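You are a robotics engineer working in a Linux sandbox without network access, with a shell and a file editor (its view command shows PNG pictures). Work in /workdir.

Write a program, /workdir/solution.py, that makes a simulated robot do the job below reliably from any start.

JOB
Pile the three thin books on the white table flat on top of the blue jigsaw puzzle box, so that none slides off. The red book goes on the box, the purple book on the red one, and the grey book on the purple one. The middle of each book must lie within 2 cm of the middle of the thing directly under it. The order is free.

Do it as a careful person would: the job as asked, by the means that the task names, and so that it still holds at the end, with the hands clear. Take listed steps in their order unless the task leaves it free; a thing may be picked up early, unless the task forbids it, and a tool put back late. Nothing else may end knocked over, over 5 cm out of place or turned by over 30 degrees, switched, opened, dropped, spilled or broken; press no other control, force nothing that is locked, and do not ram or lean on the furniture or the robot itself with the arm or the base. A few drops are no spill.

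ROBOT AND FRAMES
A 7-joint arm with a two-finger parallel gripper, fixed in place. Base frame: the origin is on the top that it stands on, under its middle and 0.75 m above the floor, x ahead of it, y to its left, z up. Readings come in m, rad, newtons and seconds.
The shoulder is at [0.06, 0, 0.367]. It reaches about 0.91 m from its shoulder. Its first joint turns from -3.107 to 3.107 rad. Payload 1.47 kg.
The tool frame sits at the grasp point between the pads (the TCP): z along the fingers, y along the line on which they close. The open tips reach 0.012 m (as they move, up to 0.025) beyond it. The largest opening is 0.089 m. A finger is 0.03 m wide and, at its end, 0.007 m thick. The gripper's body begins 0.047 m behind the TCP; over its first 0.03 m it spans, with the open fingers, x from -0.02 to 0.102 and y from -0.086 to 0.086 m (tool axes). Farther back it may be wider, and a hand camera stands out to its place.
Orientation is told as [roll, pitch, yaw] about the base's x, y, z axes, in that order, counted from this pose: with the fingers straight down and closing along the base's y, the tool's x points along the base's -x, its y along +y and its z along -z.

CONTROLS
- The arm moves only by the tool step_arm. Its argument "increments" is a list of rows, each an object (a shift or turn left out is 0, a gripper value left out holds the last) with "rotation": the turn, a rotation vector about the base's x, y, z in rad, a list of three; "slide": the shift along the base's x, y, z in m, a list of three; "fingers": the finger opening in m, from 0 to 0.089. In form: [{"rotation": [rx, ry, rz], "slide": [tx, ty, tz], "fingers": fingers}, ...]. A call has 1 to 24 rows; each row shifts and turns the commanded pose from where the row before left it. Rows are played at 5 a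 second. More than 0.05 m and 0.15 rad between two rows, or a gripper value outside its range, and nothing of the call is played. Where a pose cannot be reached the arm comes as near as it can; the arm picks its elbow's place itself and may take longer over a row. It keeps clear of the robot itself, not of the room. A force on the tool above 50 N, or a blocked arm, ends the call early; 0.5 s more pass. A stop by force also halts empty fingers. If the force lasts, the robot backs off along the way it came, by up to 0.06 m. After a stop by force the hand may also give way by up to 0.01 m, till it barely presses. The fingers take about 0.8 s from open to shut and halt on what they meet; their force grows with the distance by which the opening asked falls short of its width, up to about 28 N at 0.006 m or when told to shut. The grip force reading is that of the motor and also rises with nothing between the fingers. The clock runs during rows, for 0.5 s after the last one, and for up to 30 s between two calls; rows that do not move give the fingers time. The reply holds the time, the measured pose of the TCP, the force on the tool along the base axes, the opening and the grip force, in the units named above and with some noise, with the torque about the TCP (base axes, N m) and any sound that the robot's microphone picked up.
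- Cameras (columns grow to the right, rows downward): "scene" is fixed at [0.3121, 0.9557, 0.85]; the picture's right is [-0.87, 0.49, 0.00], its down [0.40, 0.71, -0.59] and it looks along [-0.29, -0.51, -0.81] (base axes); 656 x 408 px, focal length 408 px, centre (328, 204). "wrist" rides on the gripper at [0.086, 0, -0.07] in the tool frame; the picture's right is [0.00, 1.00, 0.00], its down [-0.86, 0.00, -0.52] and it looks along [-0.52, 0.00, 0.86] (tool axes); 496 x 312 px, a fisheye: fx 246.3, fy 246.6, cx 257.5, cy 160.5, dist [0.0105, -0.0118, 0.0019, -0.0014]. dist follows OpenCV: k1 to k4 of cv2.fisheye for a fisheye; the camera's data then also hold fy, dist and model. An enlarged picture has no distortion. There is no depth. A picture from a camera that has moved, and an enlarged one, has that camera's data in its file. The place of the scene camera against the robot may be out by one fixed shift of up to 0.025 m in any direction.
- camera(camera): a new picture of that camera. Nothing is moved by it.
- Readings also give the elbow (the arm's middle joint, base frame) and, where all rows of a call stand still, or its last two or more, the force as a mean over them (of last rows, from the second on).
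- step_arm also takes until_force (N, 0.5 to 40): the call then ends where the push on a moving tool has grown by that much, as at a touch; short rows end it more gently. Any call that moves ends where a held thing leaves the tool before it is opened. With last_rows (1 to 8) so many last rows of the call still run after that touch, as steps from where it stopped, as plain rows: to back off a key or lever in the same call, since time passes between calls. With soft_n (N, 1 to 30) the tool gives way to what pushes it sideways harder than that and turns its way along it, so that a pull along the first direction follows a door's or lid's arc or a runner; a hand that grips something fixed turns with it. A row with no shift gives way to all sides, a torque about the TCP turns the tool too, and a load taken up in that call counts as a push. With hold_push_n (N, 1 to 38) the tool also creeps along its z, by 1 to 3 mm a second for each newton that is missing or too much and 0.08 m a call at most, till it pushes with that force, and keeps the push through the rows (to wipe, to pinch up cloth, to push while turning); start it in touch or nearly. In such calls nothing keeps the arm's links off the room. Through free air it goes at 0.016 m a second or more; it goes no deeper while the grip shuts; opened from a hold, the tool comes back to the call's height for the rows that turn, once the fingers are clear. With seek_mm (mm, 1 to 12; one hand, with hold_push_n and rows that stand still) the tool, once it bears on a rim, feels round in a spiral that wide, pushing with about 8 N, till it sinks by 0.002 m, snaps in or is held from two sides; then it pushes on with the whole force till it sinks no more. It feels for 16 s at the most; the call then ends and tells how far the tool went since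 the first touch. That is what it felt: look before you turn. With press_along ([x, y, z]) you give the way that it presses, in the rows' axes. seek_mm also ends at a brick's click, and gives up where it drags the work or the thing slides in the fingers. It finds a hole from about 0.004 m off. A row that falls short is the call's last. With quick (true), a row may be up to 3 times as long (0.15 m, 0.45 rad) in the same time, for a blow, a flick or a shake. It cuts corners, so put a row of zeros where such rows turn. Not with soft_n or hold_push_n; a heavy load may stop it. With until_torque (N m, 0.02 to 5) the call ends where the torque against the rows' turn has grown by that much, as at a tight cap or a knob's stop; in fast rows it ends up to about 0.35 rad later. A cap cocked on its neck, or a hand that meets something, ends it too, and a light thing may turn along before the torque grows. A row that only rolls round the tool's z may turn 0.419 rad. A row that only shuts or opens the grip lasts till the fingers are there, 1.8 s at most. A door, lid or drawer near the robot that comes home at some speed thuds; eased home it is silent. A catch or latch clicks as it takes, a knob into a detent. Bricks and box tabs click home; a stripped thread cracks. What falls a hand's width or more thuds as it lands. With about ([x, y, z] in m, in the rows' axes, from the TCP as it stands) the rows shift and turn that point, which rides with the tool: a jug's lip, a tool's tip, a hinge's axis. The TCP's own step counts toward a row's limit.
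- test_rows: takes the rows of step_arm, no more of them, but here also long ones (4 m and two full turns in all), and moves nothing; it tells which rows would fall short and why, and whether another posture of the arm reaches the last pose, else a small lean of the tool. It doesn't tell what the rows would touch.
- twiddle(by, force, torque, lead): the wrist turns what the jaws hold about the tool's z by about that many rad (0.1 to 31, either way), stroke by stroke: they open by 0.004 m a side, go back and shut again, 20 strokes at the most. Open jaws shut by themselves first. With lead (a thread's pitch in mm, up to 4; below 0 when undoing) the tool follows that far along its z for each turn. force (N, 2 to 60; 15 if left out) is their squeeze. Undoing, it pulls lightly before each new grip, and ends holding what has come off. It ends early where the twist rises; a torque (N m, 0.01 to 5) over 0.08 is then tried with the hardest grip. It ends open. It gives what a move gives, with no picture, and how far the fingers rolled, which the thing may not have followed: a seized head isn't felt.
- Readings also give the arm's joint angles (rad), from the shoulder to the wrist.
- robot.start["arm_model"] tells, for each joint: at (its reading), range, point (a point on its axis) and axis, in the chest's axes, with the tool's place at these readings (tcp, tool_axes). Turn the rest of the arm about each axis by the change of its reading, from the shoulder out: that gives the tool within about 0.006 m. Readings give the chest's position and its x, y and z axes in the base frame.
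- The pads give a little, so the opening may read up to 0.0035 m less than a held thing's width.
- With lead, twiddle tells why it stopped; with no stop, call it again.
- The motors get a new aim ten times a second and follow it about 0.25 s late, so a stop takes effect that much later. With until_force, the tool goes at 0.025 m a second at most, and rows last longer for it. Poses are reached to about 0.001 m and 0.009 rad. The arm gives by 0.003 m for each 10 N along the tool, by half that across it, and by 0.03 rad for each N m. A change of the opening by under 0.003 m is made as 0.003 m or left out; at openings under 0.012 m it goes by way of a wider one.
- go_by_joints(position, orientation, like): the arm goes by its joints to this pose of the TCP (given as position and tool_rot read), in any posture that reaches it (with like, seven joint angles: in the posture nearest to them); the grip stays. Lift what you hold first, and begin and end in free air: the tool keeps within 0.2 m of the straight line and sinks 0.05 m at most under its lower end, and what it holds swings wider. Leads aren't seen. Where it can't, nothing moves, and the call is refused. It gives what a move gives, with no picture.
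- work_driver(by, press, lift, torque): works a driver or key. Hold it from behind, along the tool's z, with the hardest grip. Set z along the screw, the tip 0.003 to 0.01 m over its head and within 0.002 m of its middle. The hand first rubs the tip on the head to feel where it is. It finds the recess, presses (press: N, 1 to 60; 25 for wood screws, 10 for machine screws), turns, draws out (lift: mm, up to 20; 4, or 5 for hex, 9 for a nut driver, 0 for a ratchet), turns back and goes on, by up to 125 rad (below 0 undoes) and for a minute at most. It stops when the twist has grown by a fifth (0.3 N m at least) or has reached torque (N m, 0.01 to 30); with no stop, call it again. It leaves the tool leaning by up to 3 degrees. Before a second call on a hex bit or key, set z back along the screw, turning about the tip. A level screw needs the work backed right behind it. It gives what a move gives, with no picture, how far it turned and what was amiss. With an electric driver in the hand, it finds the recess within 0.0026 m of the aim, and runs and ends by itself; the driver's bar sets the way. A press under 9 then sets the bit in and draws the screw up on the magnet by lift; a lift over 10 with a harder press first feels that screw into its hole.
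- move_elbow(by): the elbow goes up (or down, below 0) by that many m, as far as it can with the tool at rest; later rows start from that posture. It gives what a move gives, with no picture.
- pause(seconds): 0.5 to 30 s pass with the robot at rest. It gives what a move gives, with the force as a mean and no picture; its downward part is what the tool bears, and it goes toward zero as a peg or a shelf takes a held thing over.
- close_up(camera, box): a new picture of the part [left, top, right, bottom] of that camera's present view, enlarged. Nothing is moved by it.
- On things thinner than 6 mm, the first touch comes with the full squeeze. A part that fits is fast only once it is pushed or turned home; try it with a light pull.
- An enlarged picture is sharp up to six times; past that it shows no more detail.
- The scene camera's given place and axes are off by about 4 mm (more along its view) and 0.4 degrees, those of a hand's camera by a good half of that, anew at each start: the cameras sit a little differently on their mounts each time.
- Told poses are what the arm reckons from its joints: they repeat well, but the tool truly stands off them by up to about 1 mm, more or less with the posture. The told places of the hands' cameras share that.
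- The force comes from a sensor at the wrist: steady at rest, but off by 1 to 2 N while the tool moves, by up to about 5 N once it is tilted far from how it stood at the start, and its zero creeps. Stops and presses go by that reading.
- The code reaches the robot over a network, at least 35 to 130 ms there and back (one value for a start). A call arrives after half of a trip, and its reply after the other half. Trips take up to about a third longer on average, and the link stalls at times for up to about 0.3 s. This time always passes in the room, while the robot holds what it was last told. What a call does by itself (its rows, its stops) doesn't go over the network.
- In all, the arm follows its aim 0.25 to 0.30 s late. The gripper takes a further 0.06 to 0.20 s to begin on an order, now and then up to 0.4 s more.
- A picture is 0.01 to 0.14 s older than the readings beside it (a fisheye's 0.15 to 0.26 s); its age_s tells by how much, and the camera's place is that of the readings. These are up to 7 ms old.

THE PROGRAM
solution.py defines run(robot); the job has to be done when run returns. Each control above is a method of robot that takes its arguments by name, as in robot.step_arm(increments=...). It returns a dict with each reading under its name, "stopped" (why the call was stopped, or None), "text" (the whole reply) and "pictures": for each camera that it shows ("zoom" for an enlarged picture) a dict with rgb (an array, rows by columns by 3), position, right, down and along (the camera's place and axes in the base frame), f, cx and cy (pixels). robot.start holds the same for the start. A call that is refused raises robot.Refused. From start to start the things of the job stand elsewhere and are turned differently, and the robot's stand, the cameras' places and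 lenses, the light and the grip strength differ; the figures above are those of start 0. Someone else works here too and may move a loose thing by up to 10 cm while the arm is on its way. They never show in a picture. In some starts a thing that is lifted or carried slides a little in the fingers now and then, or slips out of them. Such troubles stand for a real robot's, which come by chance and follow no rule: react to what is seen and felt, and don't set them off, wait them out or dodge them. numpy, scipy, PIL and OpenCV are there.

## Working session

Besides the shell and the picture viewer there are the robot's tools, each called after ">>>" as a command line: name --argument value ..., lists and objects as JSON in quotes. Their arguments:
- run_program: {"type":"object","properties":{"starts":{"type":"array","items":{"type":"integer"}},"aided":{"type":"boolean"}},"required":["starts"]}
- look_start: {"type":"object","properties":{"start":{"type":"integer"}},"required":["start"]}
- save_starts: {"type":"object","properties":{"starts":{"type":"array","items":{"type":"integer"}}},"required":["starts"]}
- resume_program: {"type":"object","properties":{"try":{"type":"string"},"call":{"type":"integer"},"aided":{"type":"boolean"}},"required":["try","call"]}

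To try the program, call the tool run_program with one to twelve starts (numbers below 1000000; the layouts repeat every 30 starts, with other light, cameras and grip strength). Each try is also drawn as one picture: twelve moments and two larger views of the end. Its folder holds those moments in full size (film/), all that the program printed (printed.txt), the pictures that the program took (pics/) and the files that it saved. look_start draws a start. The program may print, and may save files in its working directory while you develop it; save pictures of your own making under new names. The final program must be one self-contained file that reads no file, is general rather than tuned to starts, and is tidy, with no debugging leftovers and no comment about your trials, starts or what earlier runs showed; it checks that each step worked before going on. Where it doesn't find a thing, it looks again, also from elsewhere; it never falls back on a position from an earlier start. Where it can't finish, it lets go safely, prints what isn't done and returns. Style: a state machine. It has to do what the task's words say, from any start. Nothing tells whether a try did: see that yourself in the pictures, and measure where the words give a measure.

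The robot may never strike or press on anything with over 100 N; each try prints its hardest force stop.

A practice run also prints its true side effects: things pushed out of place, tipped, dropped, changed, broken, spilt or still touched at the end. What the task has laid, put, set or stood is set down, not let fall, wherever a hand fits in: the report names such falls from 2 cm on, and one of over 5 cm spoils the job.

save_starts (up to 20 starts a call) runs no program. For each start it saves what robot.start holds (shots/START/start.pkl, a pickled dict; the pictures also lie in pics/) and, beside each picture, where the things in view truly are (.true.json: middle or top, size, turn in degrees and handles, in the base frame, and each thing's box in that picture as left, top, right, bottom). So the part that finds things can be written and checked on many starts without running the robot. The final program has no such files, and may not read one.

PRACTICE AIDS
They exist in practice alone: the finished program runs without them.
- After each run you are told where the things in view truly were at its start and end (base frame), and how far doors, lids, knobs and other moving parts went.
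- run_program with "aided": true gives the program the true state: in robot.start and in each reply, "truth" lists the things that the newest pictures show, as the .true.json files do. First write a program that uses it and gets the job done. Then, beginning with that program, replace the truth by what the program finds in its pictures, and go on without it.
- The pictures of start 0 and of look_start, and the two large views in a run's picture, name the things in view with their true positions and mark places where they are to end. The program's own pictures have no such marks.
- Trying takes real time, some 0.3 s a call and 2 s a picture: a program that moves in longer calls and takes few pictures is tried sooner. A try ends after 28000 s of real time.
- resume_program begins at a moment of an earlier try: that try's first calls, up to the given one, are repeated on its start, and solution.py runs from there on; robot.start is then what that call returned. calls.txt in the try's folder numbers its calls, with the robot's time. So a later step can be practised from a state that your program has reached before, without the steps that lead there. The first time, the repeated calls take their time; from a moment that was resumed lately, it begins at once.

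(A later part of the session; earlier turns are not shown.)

```bash
cd /workdir; for s in 0 11 7; do echo == $s; grep -v refine runs/010_start$s/printed.txt | grep -v '^    ' | grep -v '^STATE' | cut -c1-220; done
```

```text
== 0
  END survey cpu 7.3 red[0.261 0.449 0.012] 90 err[ 1 -1 -1] pur[0.26  0.201 0.012] 89 err[ 0  1 -1] jig[-0.018  0.686  0.03 ] 8 err[0 0 0] gre[0.26  0.708 0.011] -90 err[0 3 0]
  EDGE 0.01 0.3102 shift [ 0.0011 -0.004  -0.0174]
  END choose cpu 0.0 red[0.261 0.449 0.012] 90 err[ 1 -1 -1] pur[0.26  0.201 0.012] 89 err[ 0  1 -1] jig[-0.018  0.686  0.03 ] 8 err[0 0 0] gre[0.26  0.708 0.011] -90 err[0 3 0]
  END locate cpu 0.4 red[0.261 0.449 0.012] 90 err[ 1 -1 -1] pur[0.26  0.201 0.012] 89 err[ 0  1 -1] jig[-0.018  0.686  0.03 ] 8 err[0 0 0] gre[0.26  0.708 0.011] -90 err[0 3 0]
  END plan cpu 6.7 red[0.261 0.449 0.012] 90 err[ 1 -1 -1] pur[0.26  0.201 0.012] 89 err[ 0  1 -1] jig[-0.018  0.686  0.03 ] 8 err[0 0 0] gre[0.26  0.708 0.011] -90 err[0 3 0]
  END slide cpu 0.8 red[0.283 0.451 0.012] 90 err[23  1  1] pur[0.26  0.201 0.012] 89 err[ 0  1 -1] jig[-0.018  0.686  0.03 ] 8 err[0 0 0] gre[0.26  0.708 0.011] -90 err[0 3 0]
  END locate cpu 0.4 red[0.283 0.451 0.012] 91 err[ 1 -1 -1] pur[0.26  0.201 0.012] 89 err[ 0  1 -1] jig[-0.018  0.686  0.03 ] 8 err[0 0 0] gre[0.26  0.708 0.011] -90 err[0 3 0]
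  END plan cpu 6.9 red[0.283 0.451 0.012] 91 err[ 1 -1 -1] pur[0.26  0.201 0.012] 89 err[ 0  1 -1] jig[-0.018  0.686  0.03 ] 8 err[0 0 0] gre[0.26  0.708 0.011] -90 err[0 3 0]
  END grasp cpu 1.4 red[0.282 0.451 0.026] 92 err[ 0 -1 14] pur[0.26  0.201 0.012] 89 err[ 0  1 -1] jig[-0.018  0.686  0.03 ] 8 err[0 0 0] gre[0.26  0.708 0.011] -90 err[0 3 0]
  END carry cpu 1.3 red[0.097 0.643 0.103] 85 err[1 0 0] pur[0.26  0.201 0.012] 89 err[ 0  1 -1] jig[-0.018  0.686  0.03 ] 8 err[0 0 0] gre[0.26  0.708 0.011] -90 err[0 3 0]
  END lay cpu 0.3 red[0.099 0.642 0.072] 85 err[1 0 1] pur[0.26  0.201 0.012] 89 err[ 0  1 -1] jig[-0.016  0.686  0.03 ] 7 err[2 0 0] gre[0.26  0.708 0.011] -90 err[0 3 0]
  END choose cpu 0.0 red[0.099 0.642 0.072] 85 err[1 0 1] pur[0.26  0.201 0.012] 89 err[ 0  1 -1] jig[-0.016  0.686  0.03 ] 7 err[2 0 0] gre[0.26  0.708 0.011] -90 err[0 3 0]
  END centre cpu 0.8 red[-0.013  0.683  0.072] 82 err[ 1 -2  1] pur[0.26  0.201 0.012] 89 err[ 0  1 -1] jig[-0.019  0.686  0.03 ] 8 err[-1  0  0] gre[0.26  0.708 0.011] -90 err[0 3 0]
  END choose cpu 0.0 red[-0.013  0.683  0.072] 82 err[ 1 -2  1] pur[0.26  0.201 0.012] 89 err[ 0  1 -1] jig[-0.019  0.686  0.03 ] 8 err[-1  0  0] gre[0.26  0.708 0.011] -90 err[0 3 0]
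  END locate cpu 2.4 red[-0.013  0.683  0.072] 82 err[ 1 -2  1] pur[0.259 0.201 0.012] 90 err[-1  1 -1] jig[-0.019  0.686  0.03 ] 8 err[-1  0  0] gre[0.26  0.708 0.011] -90 err[0 3 0]
  END plan cpu 7.9 red[-0.013  0.683  0.072] 82 err[ 1 -2  1] pur[0.259 0.201 0.012] 90 err[-1  1 -1] jig[-0.019  0.686  0.03 ] 8 err[-1  0  0] gre[0.26  0.708 0.011] -90 err[0 3 0]
  END slide cpu 0.7 red[-0.013  0.683  0.072] 82 err[ 1 -2  1] pur[0.282 0.203 0.012] 90 err[22  3  1] jig[-0.019  0.686  0.03 ] 8 err[-1  0  0] gre[0.26  0.708 0.011] -90 err[0 3 0]
  END locate cpu 0.5 red[-0.013  0.683  0.072] 82 err[ 1 -2  1] pur[0.282 0.202 0.012] 93 err[ 0  1 -1] jig[-0.019  0.686  0.03 ] 8 err[-1  0  0] gre[0.26  0.708 0.011] -90 err[0 3 0]
  END plan cpu 7.0 red[-0.013  0.683  0.072] 82 err[ 1 -2  1] pur[0.282 0.202 0.012] 93 err[ 0  1 -1] jig[-0.019  0.686  0.03 ] 8 err[-1  0  0] gre[0.26  0.708 0.011] -90 err[0 3 0]
  END grasp cpu 0.3 red[-0.013  0.683  0.072] 82 err[ 1 -2  1] pur[0.282 0.201 0.025] 93 err[ 0  0 13] jig[-0.019  0.686  0.03 ] 8 err[-1  0  0] gre[0.26  0.708 0.011] -90 err[0 3 0]
  END carry cpu 0.5 red[-0.013  0.683  0.072] 82 err[ 1 -2  1] pur[0.031 0.63  0.126] 71 err[1 0 0] jig[-0.019  0.686  0.03 ] 8 err[-1  0  0] gre[0.26  0.708 0.011] -90 err[0 3 0]
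  END lay cpu 0.5 red[-0.013  0.684  0.072] 82 err[ 1 -1  1] pur[0.034 0.629 0.094] 69 err[0 0 0] jig[-0.017  0.686  0.03 ] 7 err[1 0 0] gre[0.26  0.708 0.011] -90 err[0 3 0]
  END choose cpu 0.0 red[-0.013  0.684  0.072] 82 err[ 1 -1  1] pur[0.034 0.629 0.094] 69 err[0 0 0] jig[-0.017  0.686  0.03 ] 7 err[1 0 0] gre[0.26  0.708 0.011] -90 err[0 3 0]
  END centre cpu 1.1 red[-0.013  0.684  0.072] 82 err[ 1 -1  1] pur[-0.012  0.681  0.094] 54 err[ 2 -1  0] jig[-0.018  0.686  0.03 ] 8 err[0 0 0] gre[0.26  0.708 0.011] -90 err[0 3 0]
  END choose cpu 0.0 red[-0.013  0.684  0.072] 82 err[ 1 -1  1] pur[-0.012  0.681  0.094] 54 err[ 2 -1  0] jig[-0.018  0.686  0.03 ] 8 err[0 0 0] gre[0.26  0.708 0.011] -90 err[0 3 0]
  END locate cpu 0.4 red[-0.013  0.684  0.072] 82 err[ 1 -1  1] pur[-0.012  0.681  0.094] 54 err[ 2 -1  0] jig[-0.018  0.686  0.03 ] 8 err[0 0 0] gre[0.26  0.705 0.011] -90 err[0 0 0]
  END plan cpu 0.3 red[-0.013  0.684  0.072] 82 err[ 1 -1  1] pur[-0.012  0.681  0.094] 54 err[ 2 -1  0] jig[-0.018  0.686  0.03 ] 8 err[0 0 0] gre[0.26  0.705 0.011] -90 err[0 0 0]
  END slide cpu 0.9 red[-0.013  0.684  0.072] 82 err[ 1 -1  1] pur[-0.012  0.681  0.094] 54 err[ 2 -1  0] jig[-0.018  0.686  0.03 ] 8 err[0 0 0] gre[0.283 0.485 0.011] -90 err[  23 -221    0]
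  END locate cpu 0.4 red[-0.013  0.684  0.072] 82 err[ 1 -1  1] pur[-0.012  0.681  0.094] 54 err[ 2 -1  0] jig[-0.018  0.686  0.03 ] 8 err[0 0 0] gre[0.283 0.484 0.011] -90 err[ 0 -2  0]
  END plan cpu 0.1 red[-0.013  0.684  0.072] 82 err[ 1 -1  1] pur[-0.012  0.681  0.094] 54 err[ 2 -1  0] jig[-0.018  0.686  0.03 ] 8 err[0 0 0] gre[0.283 0.484 0.011] -90 err[ 0 -2  0]
  END grasp cpu 0.6 red[-0.013  0.684  0.072] 82 err[ 1 -1  1] pur[-0.012  0.681  0.094] 54 err[ 2 -1  0] jig[-0.018  0.686  0.03 ] 8 err[0 0 0] gre[0.224 0.523 0.011] -89 err[-1  1  0]
grasp: something has been moved
  END recover cpu 0.0 red[-0.013  0.684  0.072] 82 err[ 1 -1  1] pur[-0.012  0.681  0.094] 54 err[ 2 -1  0] jig[-0.018  0.686  0.03 ] 8 err[0 0 0] gre[0.224 0.523 0.011] -89 err[-1  1  0]
  END choose cpu 0.0 red[-0.013  0.684  0.072] 82 err[ 1 -1  1] pur[-0.012  0.681  0.094] 54 err[ 2 -1  0] jig[-0.018  0.686  0.03 ] 8 err[0 0 0] gre[0.224 0.523 0.011] -89 err[-1  1  0]
  END locate cpu 0.8 red[-0.013  0.684  0.072] 82 err[ 1 -1  1] pur[-0.012  0.681  0.094] 54 err[ 2 -1  0] jig[-0.018  0.686  0.03 ] 8 err[0 0 0] gre[0.225 0.54  0.011] -89 err[ 0 18  0]
  END plan cpu 0.4 red[-0.013  0.684  0.072] 82 err[ 1 -1  1] pur[-0.012  0.681  0.094] 54 err[ 2 -1  0] jig[-0.018  0.686  0.03 ] 8 err[0 0 0] gre[0.225 0.54  0.011] -89 err[ 0 18  0]
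  END slide cpu 0.4 red[-0.013  0.684  0.072] 82 err[ 1 -1  1] pur[-0.012  0.681  0.094] 54 err[ 2 -1  0] jig[-0.018  0.686  0.03 ] 8 err[0 0 0] gre[0.227 0.521 0.011] -90 err[ 2 -1  0]
slide: something has been moved
  END recover cpu 0.0 red[-0.013  0.684  0.072] 82 err[ 1 -1  1] pur[-0.012  0.681  0.094] 54 err[ 2 -1  0] jig[-0.018  0.686  0.03 ] 8 err[0 0 0] gre[0.227 0.521 0.011] -90 err[ 2 -1  0]
  END choose cpu 0.0 red[-0.013  0.684  0.072] 82 err[ 1 -1  1] pur[-0.012  0.681  0.094] 54 err[ 2 -1  0] jig[-0.018  0.686  0.03 ] 8 err[0 0 0] gre[0.227 0.521 0.011] -90 err[ 2 -1  0]
  END locate cpu 0.4 red[-0.013  0.684  0.072] 82 err[ 1 -1  1] pur[-0.012  0.681  0.094] 54 err[ 2 -1  0] jig[-0.018  0.686  0.03 ] 8 err[0 0 0] gre[0.224 0.54  0.011] -89 err[-1 18  0]
  END plan cpu 0.4 red[-0.013  0.684  0.072] 82 err[ 1 -1  1] pur[-0.012  0.681  0.094] 54 err[ 2 -1  0] jig[-0.018  0.686  0.03 ] 8 err[0 0 0] gre[0.224 0.54  0.011] -89 err[-1 18  0]
  END slide cpu 0.3 red[-0.013  0.684  0.072] 82 err[ 1 -1  1] pur[-0.012  0.681  0.094] 54 err[ 2 -1  0] jig[-0.018  0.686  0.03 ] 8 err[0 0 0] gre[0.226 0.521 0.011] -90 err[ 1 -1  0]
slide: something has been moved
  END recover cpu 0.0 red[-0.013  0.684  0.072] 82 err[ 1 -1  1] pur[-0.012  0.681  0.094] 54 err[ 2 -1  0] jig[-0.018  0.686  0.03 ] 8 err[0 0 0] gre[0.226 0.521 0.011] -90 err[ 1 -1  0]
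  END choose cpu 0.0 red[-0.013  0.684  0.072] 82 err[ 1 -1  1] pur[-0.012  0.681  0.094] 54 err[ 2 -1  0] jig[-0.018  0.686  0.03 ] 8 err[0 0 0] gre[0.226 0.521 0.011] -90 err[ 1 -1  0]
  END locate cpu 0.4 red[-0.013  0.684  0.072] 82 err[ 1 -1  1] pur[-0.012  0.681  0.094] 54 err[ 2 -1  0] jig[-0.018  0.686  0.03 ] 8 err[0 0 0] gre[0.224 0.54  0.011] -89 err[-1 18  0]
  END plan cpu 0.4 red[-0.013  0.684  0.072] 82 err[ 1 -1  1] pur[-0.012  0.681  0.094] 54 err[ 2 -1  0] jig[-0.018  0.686  0.03 ] 8 err[0 0 0] gre[0.224 0.54  0.011] -89 err[-1 18  0]
  END slide cpu 0.3 red[-0.013  0.684  0.072] 82 err[ 1 -1  1] pur[-0.012  0.681  0.094] 54 err[ 2 -1  0] jig[-0.018  0.686  0.03 ] 8 err[0 0 0] gre[0.226 0.521 0.011] -90 err[ 1 -1  0]
slide: something has been moved
  END recover cpu 0.0 red[-0.013  0.684  0.072] 82 err[ 1 -1  1] pur[-0.012  0.681  0.094] 54 err[ 2 -1  0] jig[-0.018  0.686  0.03 ] 8 err[0 0 0] gre[0.226 0.521 0.011] -90 err[ 1 -1  0]
  END choose cpu 0.0 red[-0.013  0.684  0.072] 82 err[ 1 -1  1] pur[-0.012  0.681  0.094] 54 err[ 2 -1  0] jig[-0.018  0.686  0.03 ] 8 err[0 0 0] gre[0.226 0.521 0.011] -90 err[ 1 -1  0]
  END locate cpu 0.4 red[-0.013  0.684  0.072] 82 err[ 1 -1  1] pur[-0.012  0.681  0.094] 54 err[ 2 -1  0] jig[-0.018  0.686  0.03 ] 8 err[0 0 0] gre[0.225 0.54  0.011] -89 err[ 0 18  0]
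  END plan cpu 0.4 red[-0.013  0.684  0.072] 82 err[ 1 -1  1] pur[-0.012  0.681  0.094] 54 err[ 2 -1  0] jig[-0.018  0.686  0.03 ] 8 err[0 0 0] gre[0.225 0.54  0.011] -89 err[ 0 18  0]
  END slide cpu 0.4 red[-0.013  0.684  0.072] 82 err[ 1 -1  1] pur[-0.012  0.681  0.094] 54 err[ 2 -1  0] jig[-0.018  0.686  0.03 ] 8 err[0 0 0] gre[0.226 0.521 0.011] -90 err[ 1 -2  0]
slide: something has been moved
  END recover cpu 0.0 red[-0.013  0.684  0.072] 82 err[ 1 -1  1] pur[-0.012  0.681  0.094] 54 err[ 2 -1  0] jig[-0.018  0.686  0.03 ] 8 err[0 0 0] gre[0.226 0.521 0.011] -90 err[ 1 -2  0]
  END choose cpu 0.0 red[-0.013  0.684  0.072] 82 err[ 1 -1  1] pur[-0.012  0.681  0.094] 54 err[ 2 -1  0] jig[-0.018  0.686  0.03 ] 8 err[0 0 0] gre[0.226 0.521 0.011] -90 err[ 1 -2  0]
  END locate cpu 0.4 red[-0.013  0.684  0.072] 82 err[ 1 -1  1] pur[-0.012  0.681  0.094] 54 err[ 2 -1  0] jig[-0.018  0.686  0.03 ] 8 err[0 0 0] gre[0.225 0.541 0.011] -89 err[ 0 18  0]
  END plan cpu 0.4 red[-0.013  0.684  0.072] 82 err[ 1 -1  1] pur[-0.012  0.681  0.094] 54 err[ 2 -1  0] jig[-0.018  0.686  0.03 ] 8 err[0 0 0] gre[0.225 0.541 0.011] -89 err[ 0 18  0]
  END slide cpu 0.6 red[-0.013  0.684  0.072] 82 err[ 1 -1  1] pur[-0.012  0.681  0.094] 54 err[ 2 -1  0] jig[-0.018  0.686  0.03 ] 8 err[0 0 0] gre[0.285 0.459 0.011] -89 err[ 60 -65   0]
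  END locate cpu 0.4 red[-0.013  0.684  0.072] 82 err[ 1 -1  1] pur[-0.012  0.681  0.094] 54 err[ 2 -1  0] jig[-0.018  0.686  0.03 ] 8 err[0 0 0] gre[0.283 0.442 0.011] -93 err[-1 -2  0]
  END plan cpu 0.1 red[-0.013  0.684  0.072] 82 err[ 1 -1  1] pur[-0.012  0.681  0.094] 54 err[ 2 -1  0] jig[-0.018  0.686  0.03 ] 8 err[0 0 0] gre[0.283 0.442 0.011] -93 err[-1 -2  0]
  END grasp cpu 0.4 red[-0.013  0.684  0.072] 82 err[ 1 -1  1] pur[-0.012  0.681  0.094] 54 err[ 2 -1  0] jig[-0.018  0.686  0.03 ] 8 err[0 0 0] gre[0.283 0.442 0.026] -93 err[-1 -2 15]
  END carry cpu 0.4 red[-0.013  0.684  0.072] 82 err[ 1 -1  1] pur[-0.012  0.681  0.094] 54 err[ 2 -1  0] jig[-0.018  0.686  0.03 ] 8 err[0 0 0] gre[0.015 0.661 0.148] -126 err[-1 -2  0]
  END lay cpu 0.5 red[-0.013  0.684  0.072] 82 err[ 1 -1  1] pur[-0.012  0.681  0.094] 54 err[ 2 -1  0] jig[-0.017  0.686  0.03 ] 8 err[1 0 0] gre[0.022 0.66  0.117] -127 err[1 0 0]
  END choose cpu 0.0 red[-0.013  0.684  0.072] 82 err[ 1 -1  1] pur[-0.012  0.681  0.094] 54 err[ 2 -1  0] jig[-0.017  0.686  0.03 ] 8 err[1 0 0] gre[0.022 0.66  0.117] -127 err[1 0 0]
  END centre cpu 1.1 red[-0.013  0.684  0.072] 82 err[ 1 -1  1] pur[-0.012  0.681  0.094] 54 err[ 2 -1  0] jig[-0.018  0.687  0.03 ] 8 err[0 1 0] gre[-0.012  0.682  0.117] -131 err[0 0 0]
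  END choose cpu 0.0 red[-0.013  0.684  0.072] 82 err[ 1 -1  1] pur[-0.012  0.681  0.094] 54 err[ 2 -1  0] jig[-0.018  0.687  0.03 ] 8 err[0 1 0] gre[-0.012  0.682  0.117] -131 err[0 0 0]
  END inspect cpu 0.0 red[-0.013  0.684  0.072] 82 err[ 1 -1  1] pur[-0.012  0.681  0.094] 54 err[ 2 -1  0] jig[-0.018  0.687  0.03 ] 8 err[0 1 0] gre[-0.012  0.682  0.117] -131 err[0 0 0]
== 11
  END survey cpu 6.9 red[0.55  0.059 0.012] -0 err[ 0 -1 -1] pur[0.8   0.06  0.012] -0 err[ 0  0 -1] jig[ 0.46  -0.352  0.03 ] -40 err[-1 -2  0] gre[0.293 0.059 0.011] 0 err[-2 -1  0]
  EDGE 89.97 0.1086 shift [ 0.0014 -0.003  -0.0041]
  END choose cpu 0.0 red[0.55  0.059 0.012] -0 err[ 0 -1 -1] pur[0.8   0.06  0.012] -0 err[ 0  0 -1] jig[ 0.46  -0.352  0.03 ] -40 err[-1 -2  0] gre[0.293 0.059 0.011] 0 err[-2 -1  0]
  END locate cpu 0.4 red[0.55  0.059 0.012] 0 err[ 0 -1 -1] pur[0.8   0.06  0.012] -0 err[ 0  0 -1] jig[ 0.46  -0.352  0.03 ] -40 err[-1 -2  0] gre[0.293 0.059 0.011] 0 err[-2 -1  0]
  END plan cpu 0.1 red[0.55  0.059 0.012] 0 err[ 0 -1 -1] pur[0.8   0.06  0.012] -0 err[ 0  0 -1] jig[ 0.46  -0.352  0.03 ] -40 err[-1 -2  0] gre[0.293 0.059 0.011] 0 err[-2 -1  0]
  END slide cpu 0.5 red[0.552 0.079 0.012] 0 err[ 2 19 -1] pur[0.8   0.06  0.012] -0 err[ 0  0 -1] jig[ 0.46  -0.352  0.03 ] -40 err[-1 -2  0] gre[0.293 0.059 0.011] 0 err[-2 -1  0]
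  END locate cpu 0.4 red[0.549 0.078 0.012] -2 err[-4 -1 -1] pur[0.8   0.06  0.012] -0 err[ 0  0 -1] jig[ 0.46  -0.352  0.03 ] -40 err[-1 -2  0] gre[0.293 0.059 0.011] 0 err[-2 -1  0]
  END plan cpu 0.1 red[0.549 0.078 0.012] -2 err[-4 -1 -1] pur[0.8   0.06  0.012] -0 err[ 0  0 -1] jig[ 0.46  -0.352  0.03 ] -40 err[-1 -2  0] gre[0.293 0.059 0.011] 0 err[-2 -1  0]
  END grasp cpu 0.4 red[0.549 0.079 0.027] -3 err[-4  0 15] pur[0.8   0.06  0.012] -0 err[ 0  0 -1] jig[ 0.46  -0.352  0.03 ] -40 err[-1 -2  0] gre[0.293 0.059 0.011] 0 err[-2 -1  0]
  END carry cpu 0.4 red[ 0.5   -0.303  0.104] -40 err[0 6 1] pur[0.8   0.06  0.012] -0 err[ 0  0 -1] jig[ 0.46  -0.352  0.03 ] -40 err[-1 -2  0] gre[0.293 0.059 0.011] 0 err[-2 -1  0]
  END lay cpu 0.3 red[ 0.5   -0.309  0.072] -40 err[-2 -2  1] pur[0.8   0.06  0.012] -0 err[ 0  0 -1] jig[ 0.46 -0.35  0.03] -40 err[-1  0  0] gre[0.293 0.059 0.011] 0 err[-2 -1  0]
  END choose cpu 0.0 red[ 0.5   -0.309  0.072] -40 err[-2 -2  1] pur[0.8   0.06  0.012] -0 err[ 0  0 -1] jig[ 0.46 -0.35  0.03] -40 err[-1  0  0] gre[0.293 0.059 0.011] 0 err[-2 -1  0]
  END centre cpu 1.2 red[ 0.469 -0.347  0.072] -43 err[-2 -2  1] pur[0.8   0.06  0.012] -0 err[ 0  0 -1] jig[ 0.46 -0.35  0.03] -40 err[-1  1  0] gre[0.293 0.059 0.011] 0 err[-2 -1  0]
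  END choose cpu 0.0 red[ 0.469 -0.347  0.072] -43 err[-2 -2  1] pur[0.8   0.06  0.012] -0 err[ 0  0 -1] jig[ 0.46 -0.35  0.03] -40 err[-1  1  0] gre[0.293 0.059 0.011] 0 err[-2 -1  0]
  END centre cpu 1.1 red[ 0.462 -0.351  0.072] -44 err[-2 -1  1] pur[0.8   0.06  0.012] -0 err[ 0  0 -1] jig[ 0.46 -0.35  0.03] -40 err[-1  1  0] gre[0.293 0.059 0.011] 0 err[-2 -1  0]
  END choose cpu 0.0 red[ 0.462 -0.351  0.072] -44 err[-2 -1  1] pur[0.8   0.06  0.012] -0 err[ 0  0 -1] jig[ 0.46 -0.35  0.03] -40 err[-1  1  0] gre[0.293 0.059 0.011] 0 err[-2 -1  0]
  END locate cpu 0.4 red[ 0.462 -0.351  0.072] -44 err[-2 -1  1] pur[0.797 0.06  0.012] -0 err[-3  0 -1] jig[ 0.46 -0.35  0.03] -40 err[-1  1  0] gre[0.293 0.059 0.011] 0 err[-2 -1  0]
  END plan cpu 0.1 red[ 0.462 -0.351  0.072] -44 err[-2 -1  1] pur[0.797 0.06  0.012] -0 err[-3  0 -1] jig[ 0.46 -0.35  0.03] -40 err[-1  1  0] gre[0.293 0.059 0.011] 0 err[-2 -1  0]
  END slide cpu 0.6 red[ 0.462 -0.351  0.072] -44 err[-2 -1  1] pur[0.555 0.081 0.012] -0 err[-245   21    1] jig[ 0.46 -0.35  0.03] -40 err[-1  1  0] gre[0.293 0.059 0.011] 0 err[-2 -1  0]
  END locate cpu 0.5 red[ 0.462 -0.351  0.072] -44 err[-2 -1  1] pur[0.555 0.081 0.012] 0 err[-4 -1 -1] jig[ 0.46 -0.35  0.03] -40 err[-1  1  0] gre[0.293 0.059 0.011] 0 err[-2 -1  0]
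  END plan cpu 0.1 red[ 0.462 -0.351  0.072] -44 err[-2 -1  1] pur[0.555 0.081 0.012] 0 err[-4 -1 -1] jig[ 0.46 -0.35  0.03] -40 err[-1  1  0] gre[0.293 0.059 0.011] 0 err[-2 -1  0]
  END grasp cpu 0.9 red[ 0.462 -0.351  0.072] -44 err[-2 -1  1] pur[0.555 0.081 0.025] 0 err[-4 -1 13] jig[ 0.46 -0.35  0.03] -40 err[-1  1  0] gre[0.293 0.059 0.011] 0 err[-2 -1  0]
  END carry cpu 0.3 red[ 0.462 -0.351  0.072] -44 err[-2 -1  1] pur[ 0.494 -0.319  0.126] -44 err[-3  2  0] jig[ 0.46 -0.35  0.03] -40 err[-1  1  0] gre[0.293 0.059 0.011] 0 err[-2 -1  0]
  END lay cpu 0.5 red[ 0.462 -0.351  0.072] -44 err[-2 -1  1] pur[ 0.496 -0.32   0.094] -45 err[-2 -2  0] jig[ 0.46 -0.35  0.03] -40 err[-1  1  0] gre[0.293 0.059 0.011] 0 err[-2 -1  0]
  END choose cpu 0.0 red[ 0.462 -0.351  0.072] -44 err[-2 -1  1] pur[ 0.496 -0.32   0.094] -45 err[-2 -2  0] jig[ 0.46 -0.35  0.03] -40 err[-1  1  0] gre[0.293 0.059 0.011] 0 err[-2 -1  0]
  END centre cpu 1.0 red[ 0.462 -0.351  0.072] -44 err[-2 -1  1] pur[ 0.459 -0.354  0.094] -42 err[-2 -1  0] jig[ 0.46 -0.35  0.03] -40 err[-1  1  0] gre[0.293 0.059 0.011] 0 err[-2 -1  0]
  END choose cpu 0.0 red[ 0.462 -0.351  0.072] -44 err[-2 -1  1] pur[ 0.459 -0.354  0.094] -42 err[-2 -1  0] jig[ 0.46 -0.35  0.03] -40 err[-1  1  0] gre[0.293 0.059 0.011] 0 err[-2 -1  0]
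  END locate cpu 0.7 red[ 0.462 -0.351  0.072] -44 err[-2 -1  1] pur[ 0.459 -0.354  0.094] -42 err[-2 -1  0] jig[ 0.46 -0.35  0.03] -40 err[-1  1  0] gre[0.293 0.06  0.011] 0 err[-2  0  0]
  END plan cpu 0.1 red[ 0.462 -0.351  0.072] -44 err[-2 -1  1] pur[ 0.459 -0.354  0.094] -42 err[-2 -1  0] jig[ 0.46 -0.35  0.03] -40 err[-1  1  0] gre[0.293 0.06  0.011] 0 err[-2  0  0]
  END slide cpu 0.7 red[ 0.462 -0.351  0.072] -44 err[-2 -1  1] pur[ 0.459 -0.354  0.094] -42 err[-2 -1  0] jig[ 0.46 -0.35  0.03] -40 err[-1  1  0] gre[0.293 0.081 0.011] 0 err[-2 21  0]
  END locate cpu 0.8 red[ 0.462 -0.351  0.072] -44 err[-2 -1  1] pur[ 0.459 -0.354  0.094] -42 err[-2 -1  0] jig[ 0.46 -0.35  0.03] -40 err[-1  1  0] gre[0.293 0.08  0.011] 0 err[-2 -1  0]
  END plan cpu 0.1 red[ 0.462 -0.351  0.072] -44 err[-2 -1  1] pur[ 0.459 -0.354  0.094] -42 err[-2 -1  0] jig[ 0.46 -0.35  0.03] -40 err[-1  1  0] gre[0.293 0.08  0.011] 0 err[-2 -1  0]
  END grasp cpu 0.4 red[ 0.462 -0.351  0.072] -44 err[-2 -1  1] pur[ 0.459 -0.354  0.094] -42 err[-2 -1  0] jig[ 0.46 -0.35  0.03] -40 err[-1  1  0] gre[0.293 0.079 0.026] 0 err[-2 -2 15]
  END carry cpu 0.3 red[ 0.462 -0.351  0.072] -44 err[-2 -1  1] pur[ 0.459 -0.354  0.094] -42 err[-2 -1  0] jig[ 0.46 -0.35  0.03] -40 err[-1  1  0] gre[ 0.485 -0.325  0.148] -42 err[ 6 11  2]
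  END lay cpu 0.6 red[ 0.462 -0.351  0.072] -44 err[-2 -1  1] pur[ 0.459 -0.354  0.094] -42 err[-2 -1  0] jig[ 0.46 -0.35  0.03] -40 err[-1  1  0] gre[ 0.479 -0.336  0.117] -43 err[-1 -2  0]
  END choose cpu 0.0 red[ 0.462 -0.351  0.072] -44 err[-2 -1  1] pur[ 0.459 -0.354  0.094] -42 err[-2 -1  0] jig[ 0.46 -0.35  0.03] -40 err[-1  1  0] gre[ 0.479 -0.336  0.117] -43 err[-1 -2  0]
  END centre cpu 1.3 red[ 0.462 -0.351  0.072] -44 err[-2 -1  1] pur[ 0.459 -0.354  0.094] -42 err[-2 -1  0] jig[ 0.46 -0.35  0.03] -40 err[-1  1  0] gre[ 0.457 -0.356  0.117] -40 err[-2 -2  0]
  END choose cpu 0.0 red[ 0.462 -0.351  0.072] -44 err[-2 -1  1] pur[ 0.459 -0.354  0.094] -42 err[-2 -1  0] jig[ 0.46 -0.35  0.03] -40 err[-1  1  0] gre[ 0.457 -0.356  0.117] -40 err[-2 -2  0]
  END inspect cpu 0.0 red[ 0.462 -0.351  0.072] -44 err[-2 -1  1] pur[ 0.459 -0.354  0.094] -42 err[-2 -1  0] jig[ 0.46 -0.35  0.03] -40 err[-1  1  0] gre[ 0.457 -0.356  0.117] -40 err[-2 -2  0]
== 7
  END survey cpu 8.2 red[0.471 0.243 0.012] 45 err[ 4  2 -1] pur[0.29  0.063 0.012] 45 err[ 0 -1 -1] jig[0.232 0.318 0.03 ] 63 err[0 0 0] gre[0.651 0.424 0.011] 45 err[4 3 0]
  EDGE -45.17 0.2088 shift [ 0.0064  0.0069 -0.0143]
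  END choose cpu 0.0 red[0.471 0.243 0.012] 45 err[ 4  2 -1] pur[0.29  0.063 0.012] 45 err[ 0 -1 -1] jig[0.232 0.318 0.03 ] 63 err[0 0 0] gre[0.651 0.424 0.011] 45 err[4 3 0]
  END locate cpu 0.4 red[0.471 0.243 0.012] 45 err[ 4  2 -1] pur[0.29  0.063 0.012] 45 err[ 0 -1 -1] jig[0.232 0.318 0.03 ] 63 err[0 0 0] gre[0.651 0.424 0.011] 45 err[4 3 0]
  END plan cpu 0.1 red[0.471 0.243 0.012] 45 err[ 4  2 -1] pur[0.29  0.063 0.012] 45 err[ 0 -1 -1] jig[0.232 0.318 0.03 ] 63 err[0 0 0] gre[0.651 0.424 0.011] 45 err[4 3 0]
  END slide cpu 0.5 red[0.458 0.2   0.012] 45 err[ -9 -41  -1] pur[0.29  0.063 0.012] 45 err[ 0 -1 -1] jig[0.232 0.318 0.03 ] 63 err[0 0 0] gre[0.651 0.424 0.011] 45 err[4 3 0]
  END locate cpu 0.4 red[0.455 0.197 0.012] 44 err[ 2  0 -1] pur[0.29  0.063 0.012] 45 err[ 0 -1 -1] jig[0.232 0.318 0.03 ] 63 err[0 0 0] gre[0.651 0.424 0.011] 45 err[4 3 0]
  END plan cpu 0.1 red[0.455 0.197 0.012] 44 err[ 2  0 -1] pur[0.29  0.063 0.012] 45 err[ 0 -1 -1] jig[0.232 0.318 0.03 ] 63 err[0 0 0] gre[0.651 0.424 0.011] 45 err[4 3 0]
  END grasp cpu 0.3 red[0.455 0.198 0.027] 44 err[ 2  1 15] pur[0.29  0.063 0.012] 45 err[ 0 -1 -1] jig[0.232 0.318 0.03 ] 63 err[0 0 0] gre[0.651 0.424 0.011] 45 err[4 3 0]
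  END carry cpu 0.5 red[0.287 0.289 0.103] 63 err[1 1 1] pur[0.29  0.063 0.012] 45 err[ 0 -1 -1] jig[0.232 0.318 0.03 ] 63 err[0 0 0] gre[0.651 0.424 0.011] 45 err[4 3 0]
  END lay cpu 0.4 red[0.288 0.288 0.072] 64 err[-1  1  1] pur[0.29  0.063 0.012] 45 err[ 0 -1 -1] jig[0.232 0.318 0.03 ] 63 err[0 0 0] gre[0.651 0.424 0.011] 45 err[4 3 0]
  END choose cpu 0.0 red[0.288 0.288 0.072] 64 err[-1  1  1] pur[0.29  0.063 0.012] 45 err[ 0 -1 -1] jig[0.232 0.318 0.03 ] 63 err[0 0 0] gre[0.651 0.424 0.011] 45 err[4 3 0]
  END centre cpu 0.9 red[0.239 0.318 0.072] 61 err[2 2 1] pur[0.29  0.063 0.012] 45 err[ 0 -1 -1] jig[0.232 0.318 0.03 ] 63 err[0 0 0] gre[0.651 0.424 0.011] 45 err[4 3 0]
  END choose cpu 0.0 red[0.239 0.318 0.072] 61 err[2 2 1] pur[0.29  0.063 0.012] 45 err[ 0 -1 -1] jig[0.232 0.318 0.03 ] 63 err[0 0 0] gre[0.651 0.424 0.011] 45 err[4 3 0]
  END centre cpu 1.3 red[0.234 0.319 0.072] 61 err[2 2 1] pur[0.29  0.063 0.012] 45 err[ 0 -1 -1] jig[0.232 0.318 0.03 ] 63 err[0 0 0] gre[0.651 0.424 0.011] 45 err[4 3 0]
  END choose cpu 0.0 red[0.234 0.319 0.072] 61 err[2 2 1] pur[0.29  0.063 0.012] 45 err[ 0 -1 -1] jig[0.232 0.318 0.03 ] 63 err[0 0 0] gre[0.651 0.424 0.011] 45 err[4 3 0]
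  END locate cpu 0.8 red[0.234 0.319 0.072] 61 err[2 2 1] pur[0.288 0.064 0.012] 45 err[-2  0 -1] jig[0.232 0.318 0.03 ] 63 err[0 0 0] gre[0.651 0.424 0.011] 45 err[4 3 0]
  END plan cpu 0.1 red[0.234 0.319 0.072] 61 err[2 2 1] pur[0.288 0.064 0.012] 45 err[-2  0 -1] jig[0.232 0.318 0.03 ] 63 err[0 0 0] gre[0.651 0.424 0.011] 45 err[4 3 0]
  END slide cpu 0.9 red[0.234 0.319 0.072] 61 err[2 2 1] pur[0.305 0.049 0.012] 45 err[ 15 -15   1] jig[0.232 0.318 0.03 ] 63 err[0 0 0] gre[0.651 0.424 0.011] 45 err[4 3 0]
  END locate cpu 0.9 red[0.234 0.319 0.072] 61 err[2 2 1] pur[0.305 0.05  0.012] 42 err[-1  1 -1] jig[0.232 0.318 0.03 ] 63 err[0 0 0] gre[0.651 0.424 0.011] 45 err[4 3 0]
  END plan cpu 0.1 red[0.234 0.319 0.072] 61 err[2 2 1] pur[0.305 0.05  0.012] 42 err[-1  1 -1] jig[0.232 0.318 0.03 ] 63 err[0 0 0] gre[0.651 0.424 0.011] 45 err[4 3 0]
  END grasp cpu 0.7 red[0.234 0.319 0.072] 61 err[2 2 1] pur[0.304 0.049 0.027] 43 err[-2  0 15] jig[0.232 0.318 0.03 ] 63 err[0 0 0] gre[0.651 0.424 0.011] 45 err[4 3 0]
  END carry cpu 0.4 red[0.234 0.319 0.072] 61 err[2 2 1] pur[0.273 0.298 0.126] 61 err[ 4 -3  1] jig[0.232 0.318 0.03 ] 63 err[0 0 0] gre[0.651 0.424 0.011] 45 err[4 3 0]
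  END lay cpu 0.5 red[0.234 0.319 0.072] 61 err[2 2 1] pur[0.274 0.301 0.094] 62 err[2 1 0] jig[0.232 0.318 0.03 ] 63 err[0 0 0] gre[0.651 0.424 0.011] 45 err[4 3 0]
  END choose cpu 0.0 red[0.234 0.319 0.072] 61 err[2 2 1] pur[0.274 0.301 0.094] 62 err[2 1 0] jig[0.232 0.318 0.03 ] 63 err[0 0 0] gre[0.651 0.424 0.011] 45 err[4 3 0]
  END centre cpu 0.9 red[0.234 0.319 0.072] 61 err[2 2 1] pur[0.233 0.319 0.094] 50 err[1 0 0] jig[0.232 0.318 0.03 ] 63 err[0 0 0] gre[0.651 0.424 0.011] 45 err[4 3 0]
  END choose cpu 0.0 red[0.234 0.319 0.072] 61 err[2 2 1] pur[0.233 0.319 0.094] 50 err[1 0 0] jig[0.232 0.318 0.03 ] 63 err[0 0 0] gre[0.651 0.424 0.011] 45 err[4 3 0]
  END locate cpu 0.4 red[0.234 0.319 0.072] 61 err[2 2 1] pur[0.233 0.319 0.094] 50 err[1 0 0] jig[0.232 0.318 0.03 ] 63 err[0 0 0] gre[0.648 0.421 0.011] 45 err[1 0 0]
  END plan cpu 0.2 red[0.234 0.319 0.072] 61 err[2 2 1] pur[0.233 0.319 0.094] 50 err[1 0 0] jig[0.232 0.318 0.03 ] 63 err[0 0 0] gre[0.648 0.421 0.011] 45 err[1 0 0]
  END slide cpu 0.7 red[0.234 0.319 0.072] 61 err[2 2 1] pur[0.233 0.319 0.094] 50 err[1 0 0] jig[0.232 0.318 0.03 ] 63 err[0 0 0] gre[0.365 0.108 0.011] 45 err[-282 -313    0]
  END locate cpu 0.9 red[0.234 0.319 0.072] 61 err[2 2 1] pur[0.233 0.319 0.094] 50 err[1 0 0] jig[0.232 0.318 0.03 ] 63 err[0 0 0] gre[0.362 0.107 0.011] 45 err[-2 -1  0]
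  END plan cpu 0.1 red[0.234 0.319 0.072] 61 err[2 2 1] pur[0.233 0.319 0.094] 50 err[1 0 0] jig[0.232 0.318 0.03 ] 63 err[0 0 0] gre[0.362 0.107 0.011] 45 err[-2 -1  0]
  END grasp cpu 0.6 red[0.234 0.319 0.072] 61 err[2 2 1] pur[0.233 0.319 0.094] 50 err[1 0 0] jig[0.232 0.318 0.03 ] 63 err[0 0 0] gre[0.362 0.107 0.026] 45 err[-2 -1 15]
  END carry cpu 0.4 red[0.234 0.319 0.072] 61 err[2 2 1] pur[0.233 0.319 0.094] 50 err[1 0 0] jig[0.232 0.318 0.03 ] 63 err[0 0 0] gre[0.262 0.295 0.148] 50 err[-2 -1  0]
  END lay cpu 0.6 red[0.234 0.319 0.072] 61 err[1 2 1] pur[0.233 0.319 0.094] 50 err[1 0 0] jig[0.232 0.318 0.03 ] 63 err[0 0 0] gre[0.266 0.293 0.117] 50 err[ 0 -1  0]
  END choose cpu 0.0 red[0.234 0.319 0.072] 61 err[1 2 1] pur[0.233 0.319 0.094] 50 err[1 0 0] jig[0.232 0.318 0.03 ] 63 err[0 0 0] gre[0.266 0.293 0.117] 50 err[ 0 -1  0]
  END centre cpu 1.5 red[0.234 0.319 0.072] 61 err[1 2 1] pur[0.233 0.319 0.094] 50 err[1 0 0] jig[0.232 0.318 0.03 ] 63 err[0 0 0] gre[0.237 0.318 0.117] 32 err[3 1 0]
  END choose cpu 0.0 red[0.234 0.319 0.072] 61 err[1 2 1] pur[0.233 0.319 0.094] 50 err[1 0 0] jig[0.232 0.318 0.03 ] 63 err[0 0 0] gre[0.237 0.318 0.117] 32 err[3 1 0]
  END inspect cpu 0.0 red[0.234 0.319 0.072] 61 err[1 2 1] pur[0.233 0.319 0.094] 50 err[1 0 0] jig[0.232 0.318 0.03 ] 63 err[0 0 0] gre[0.237 0.318 0.117] 32 err[3 1 0]
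```

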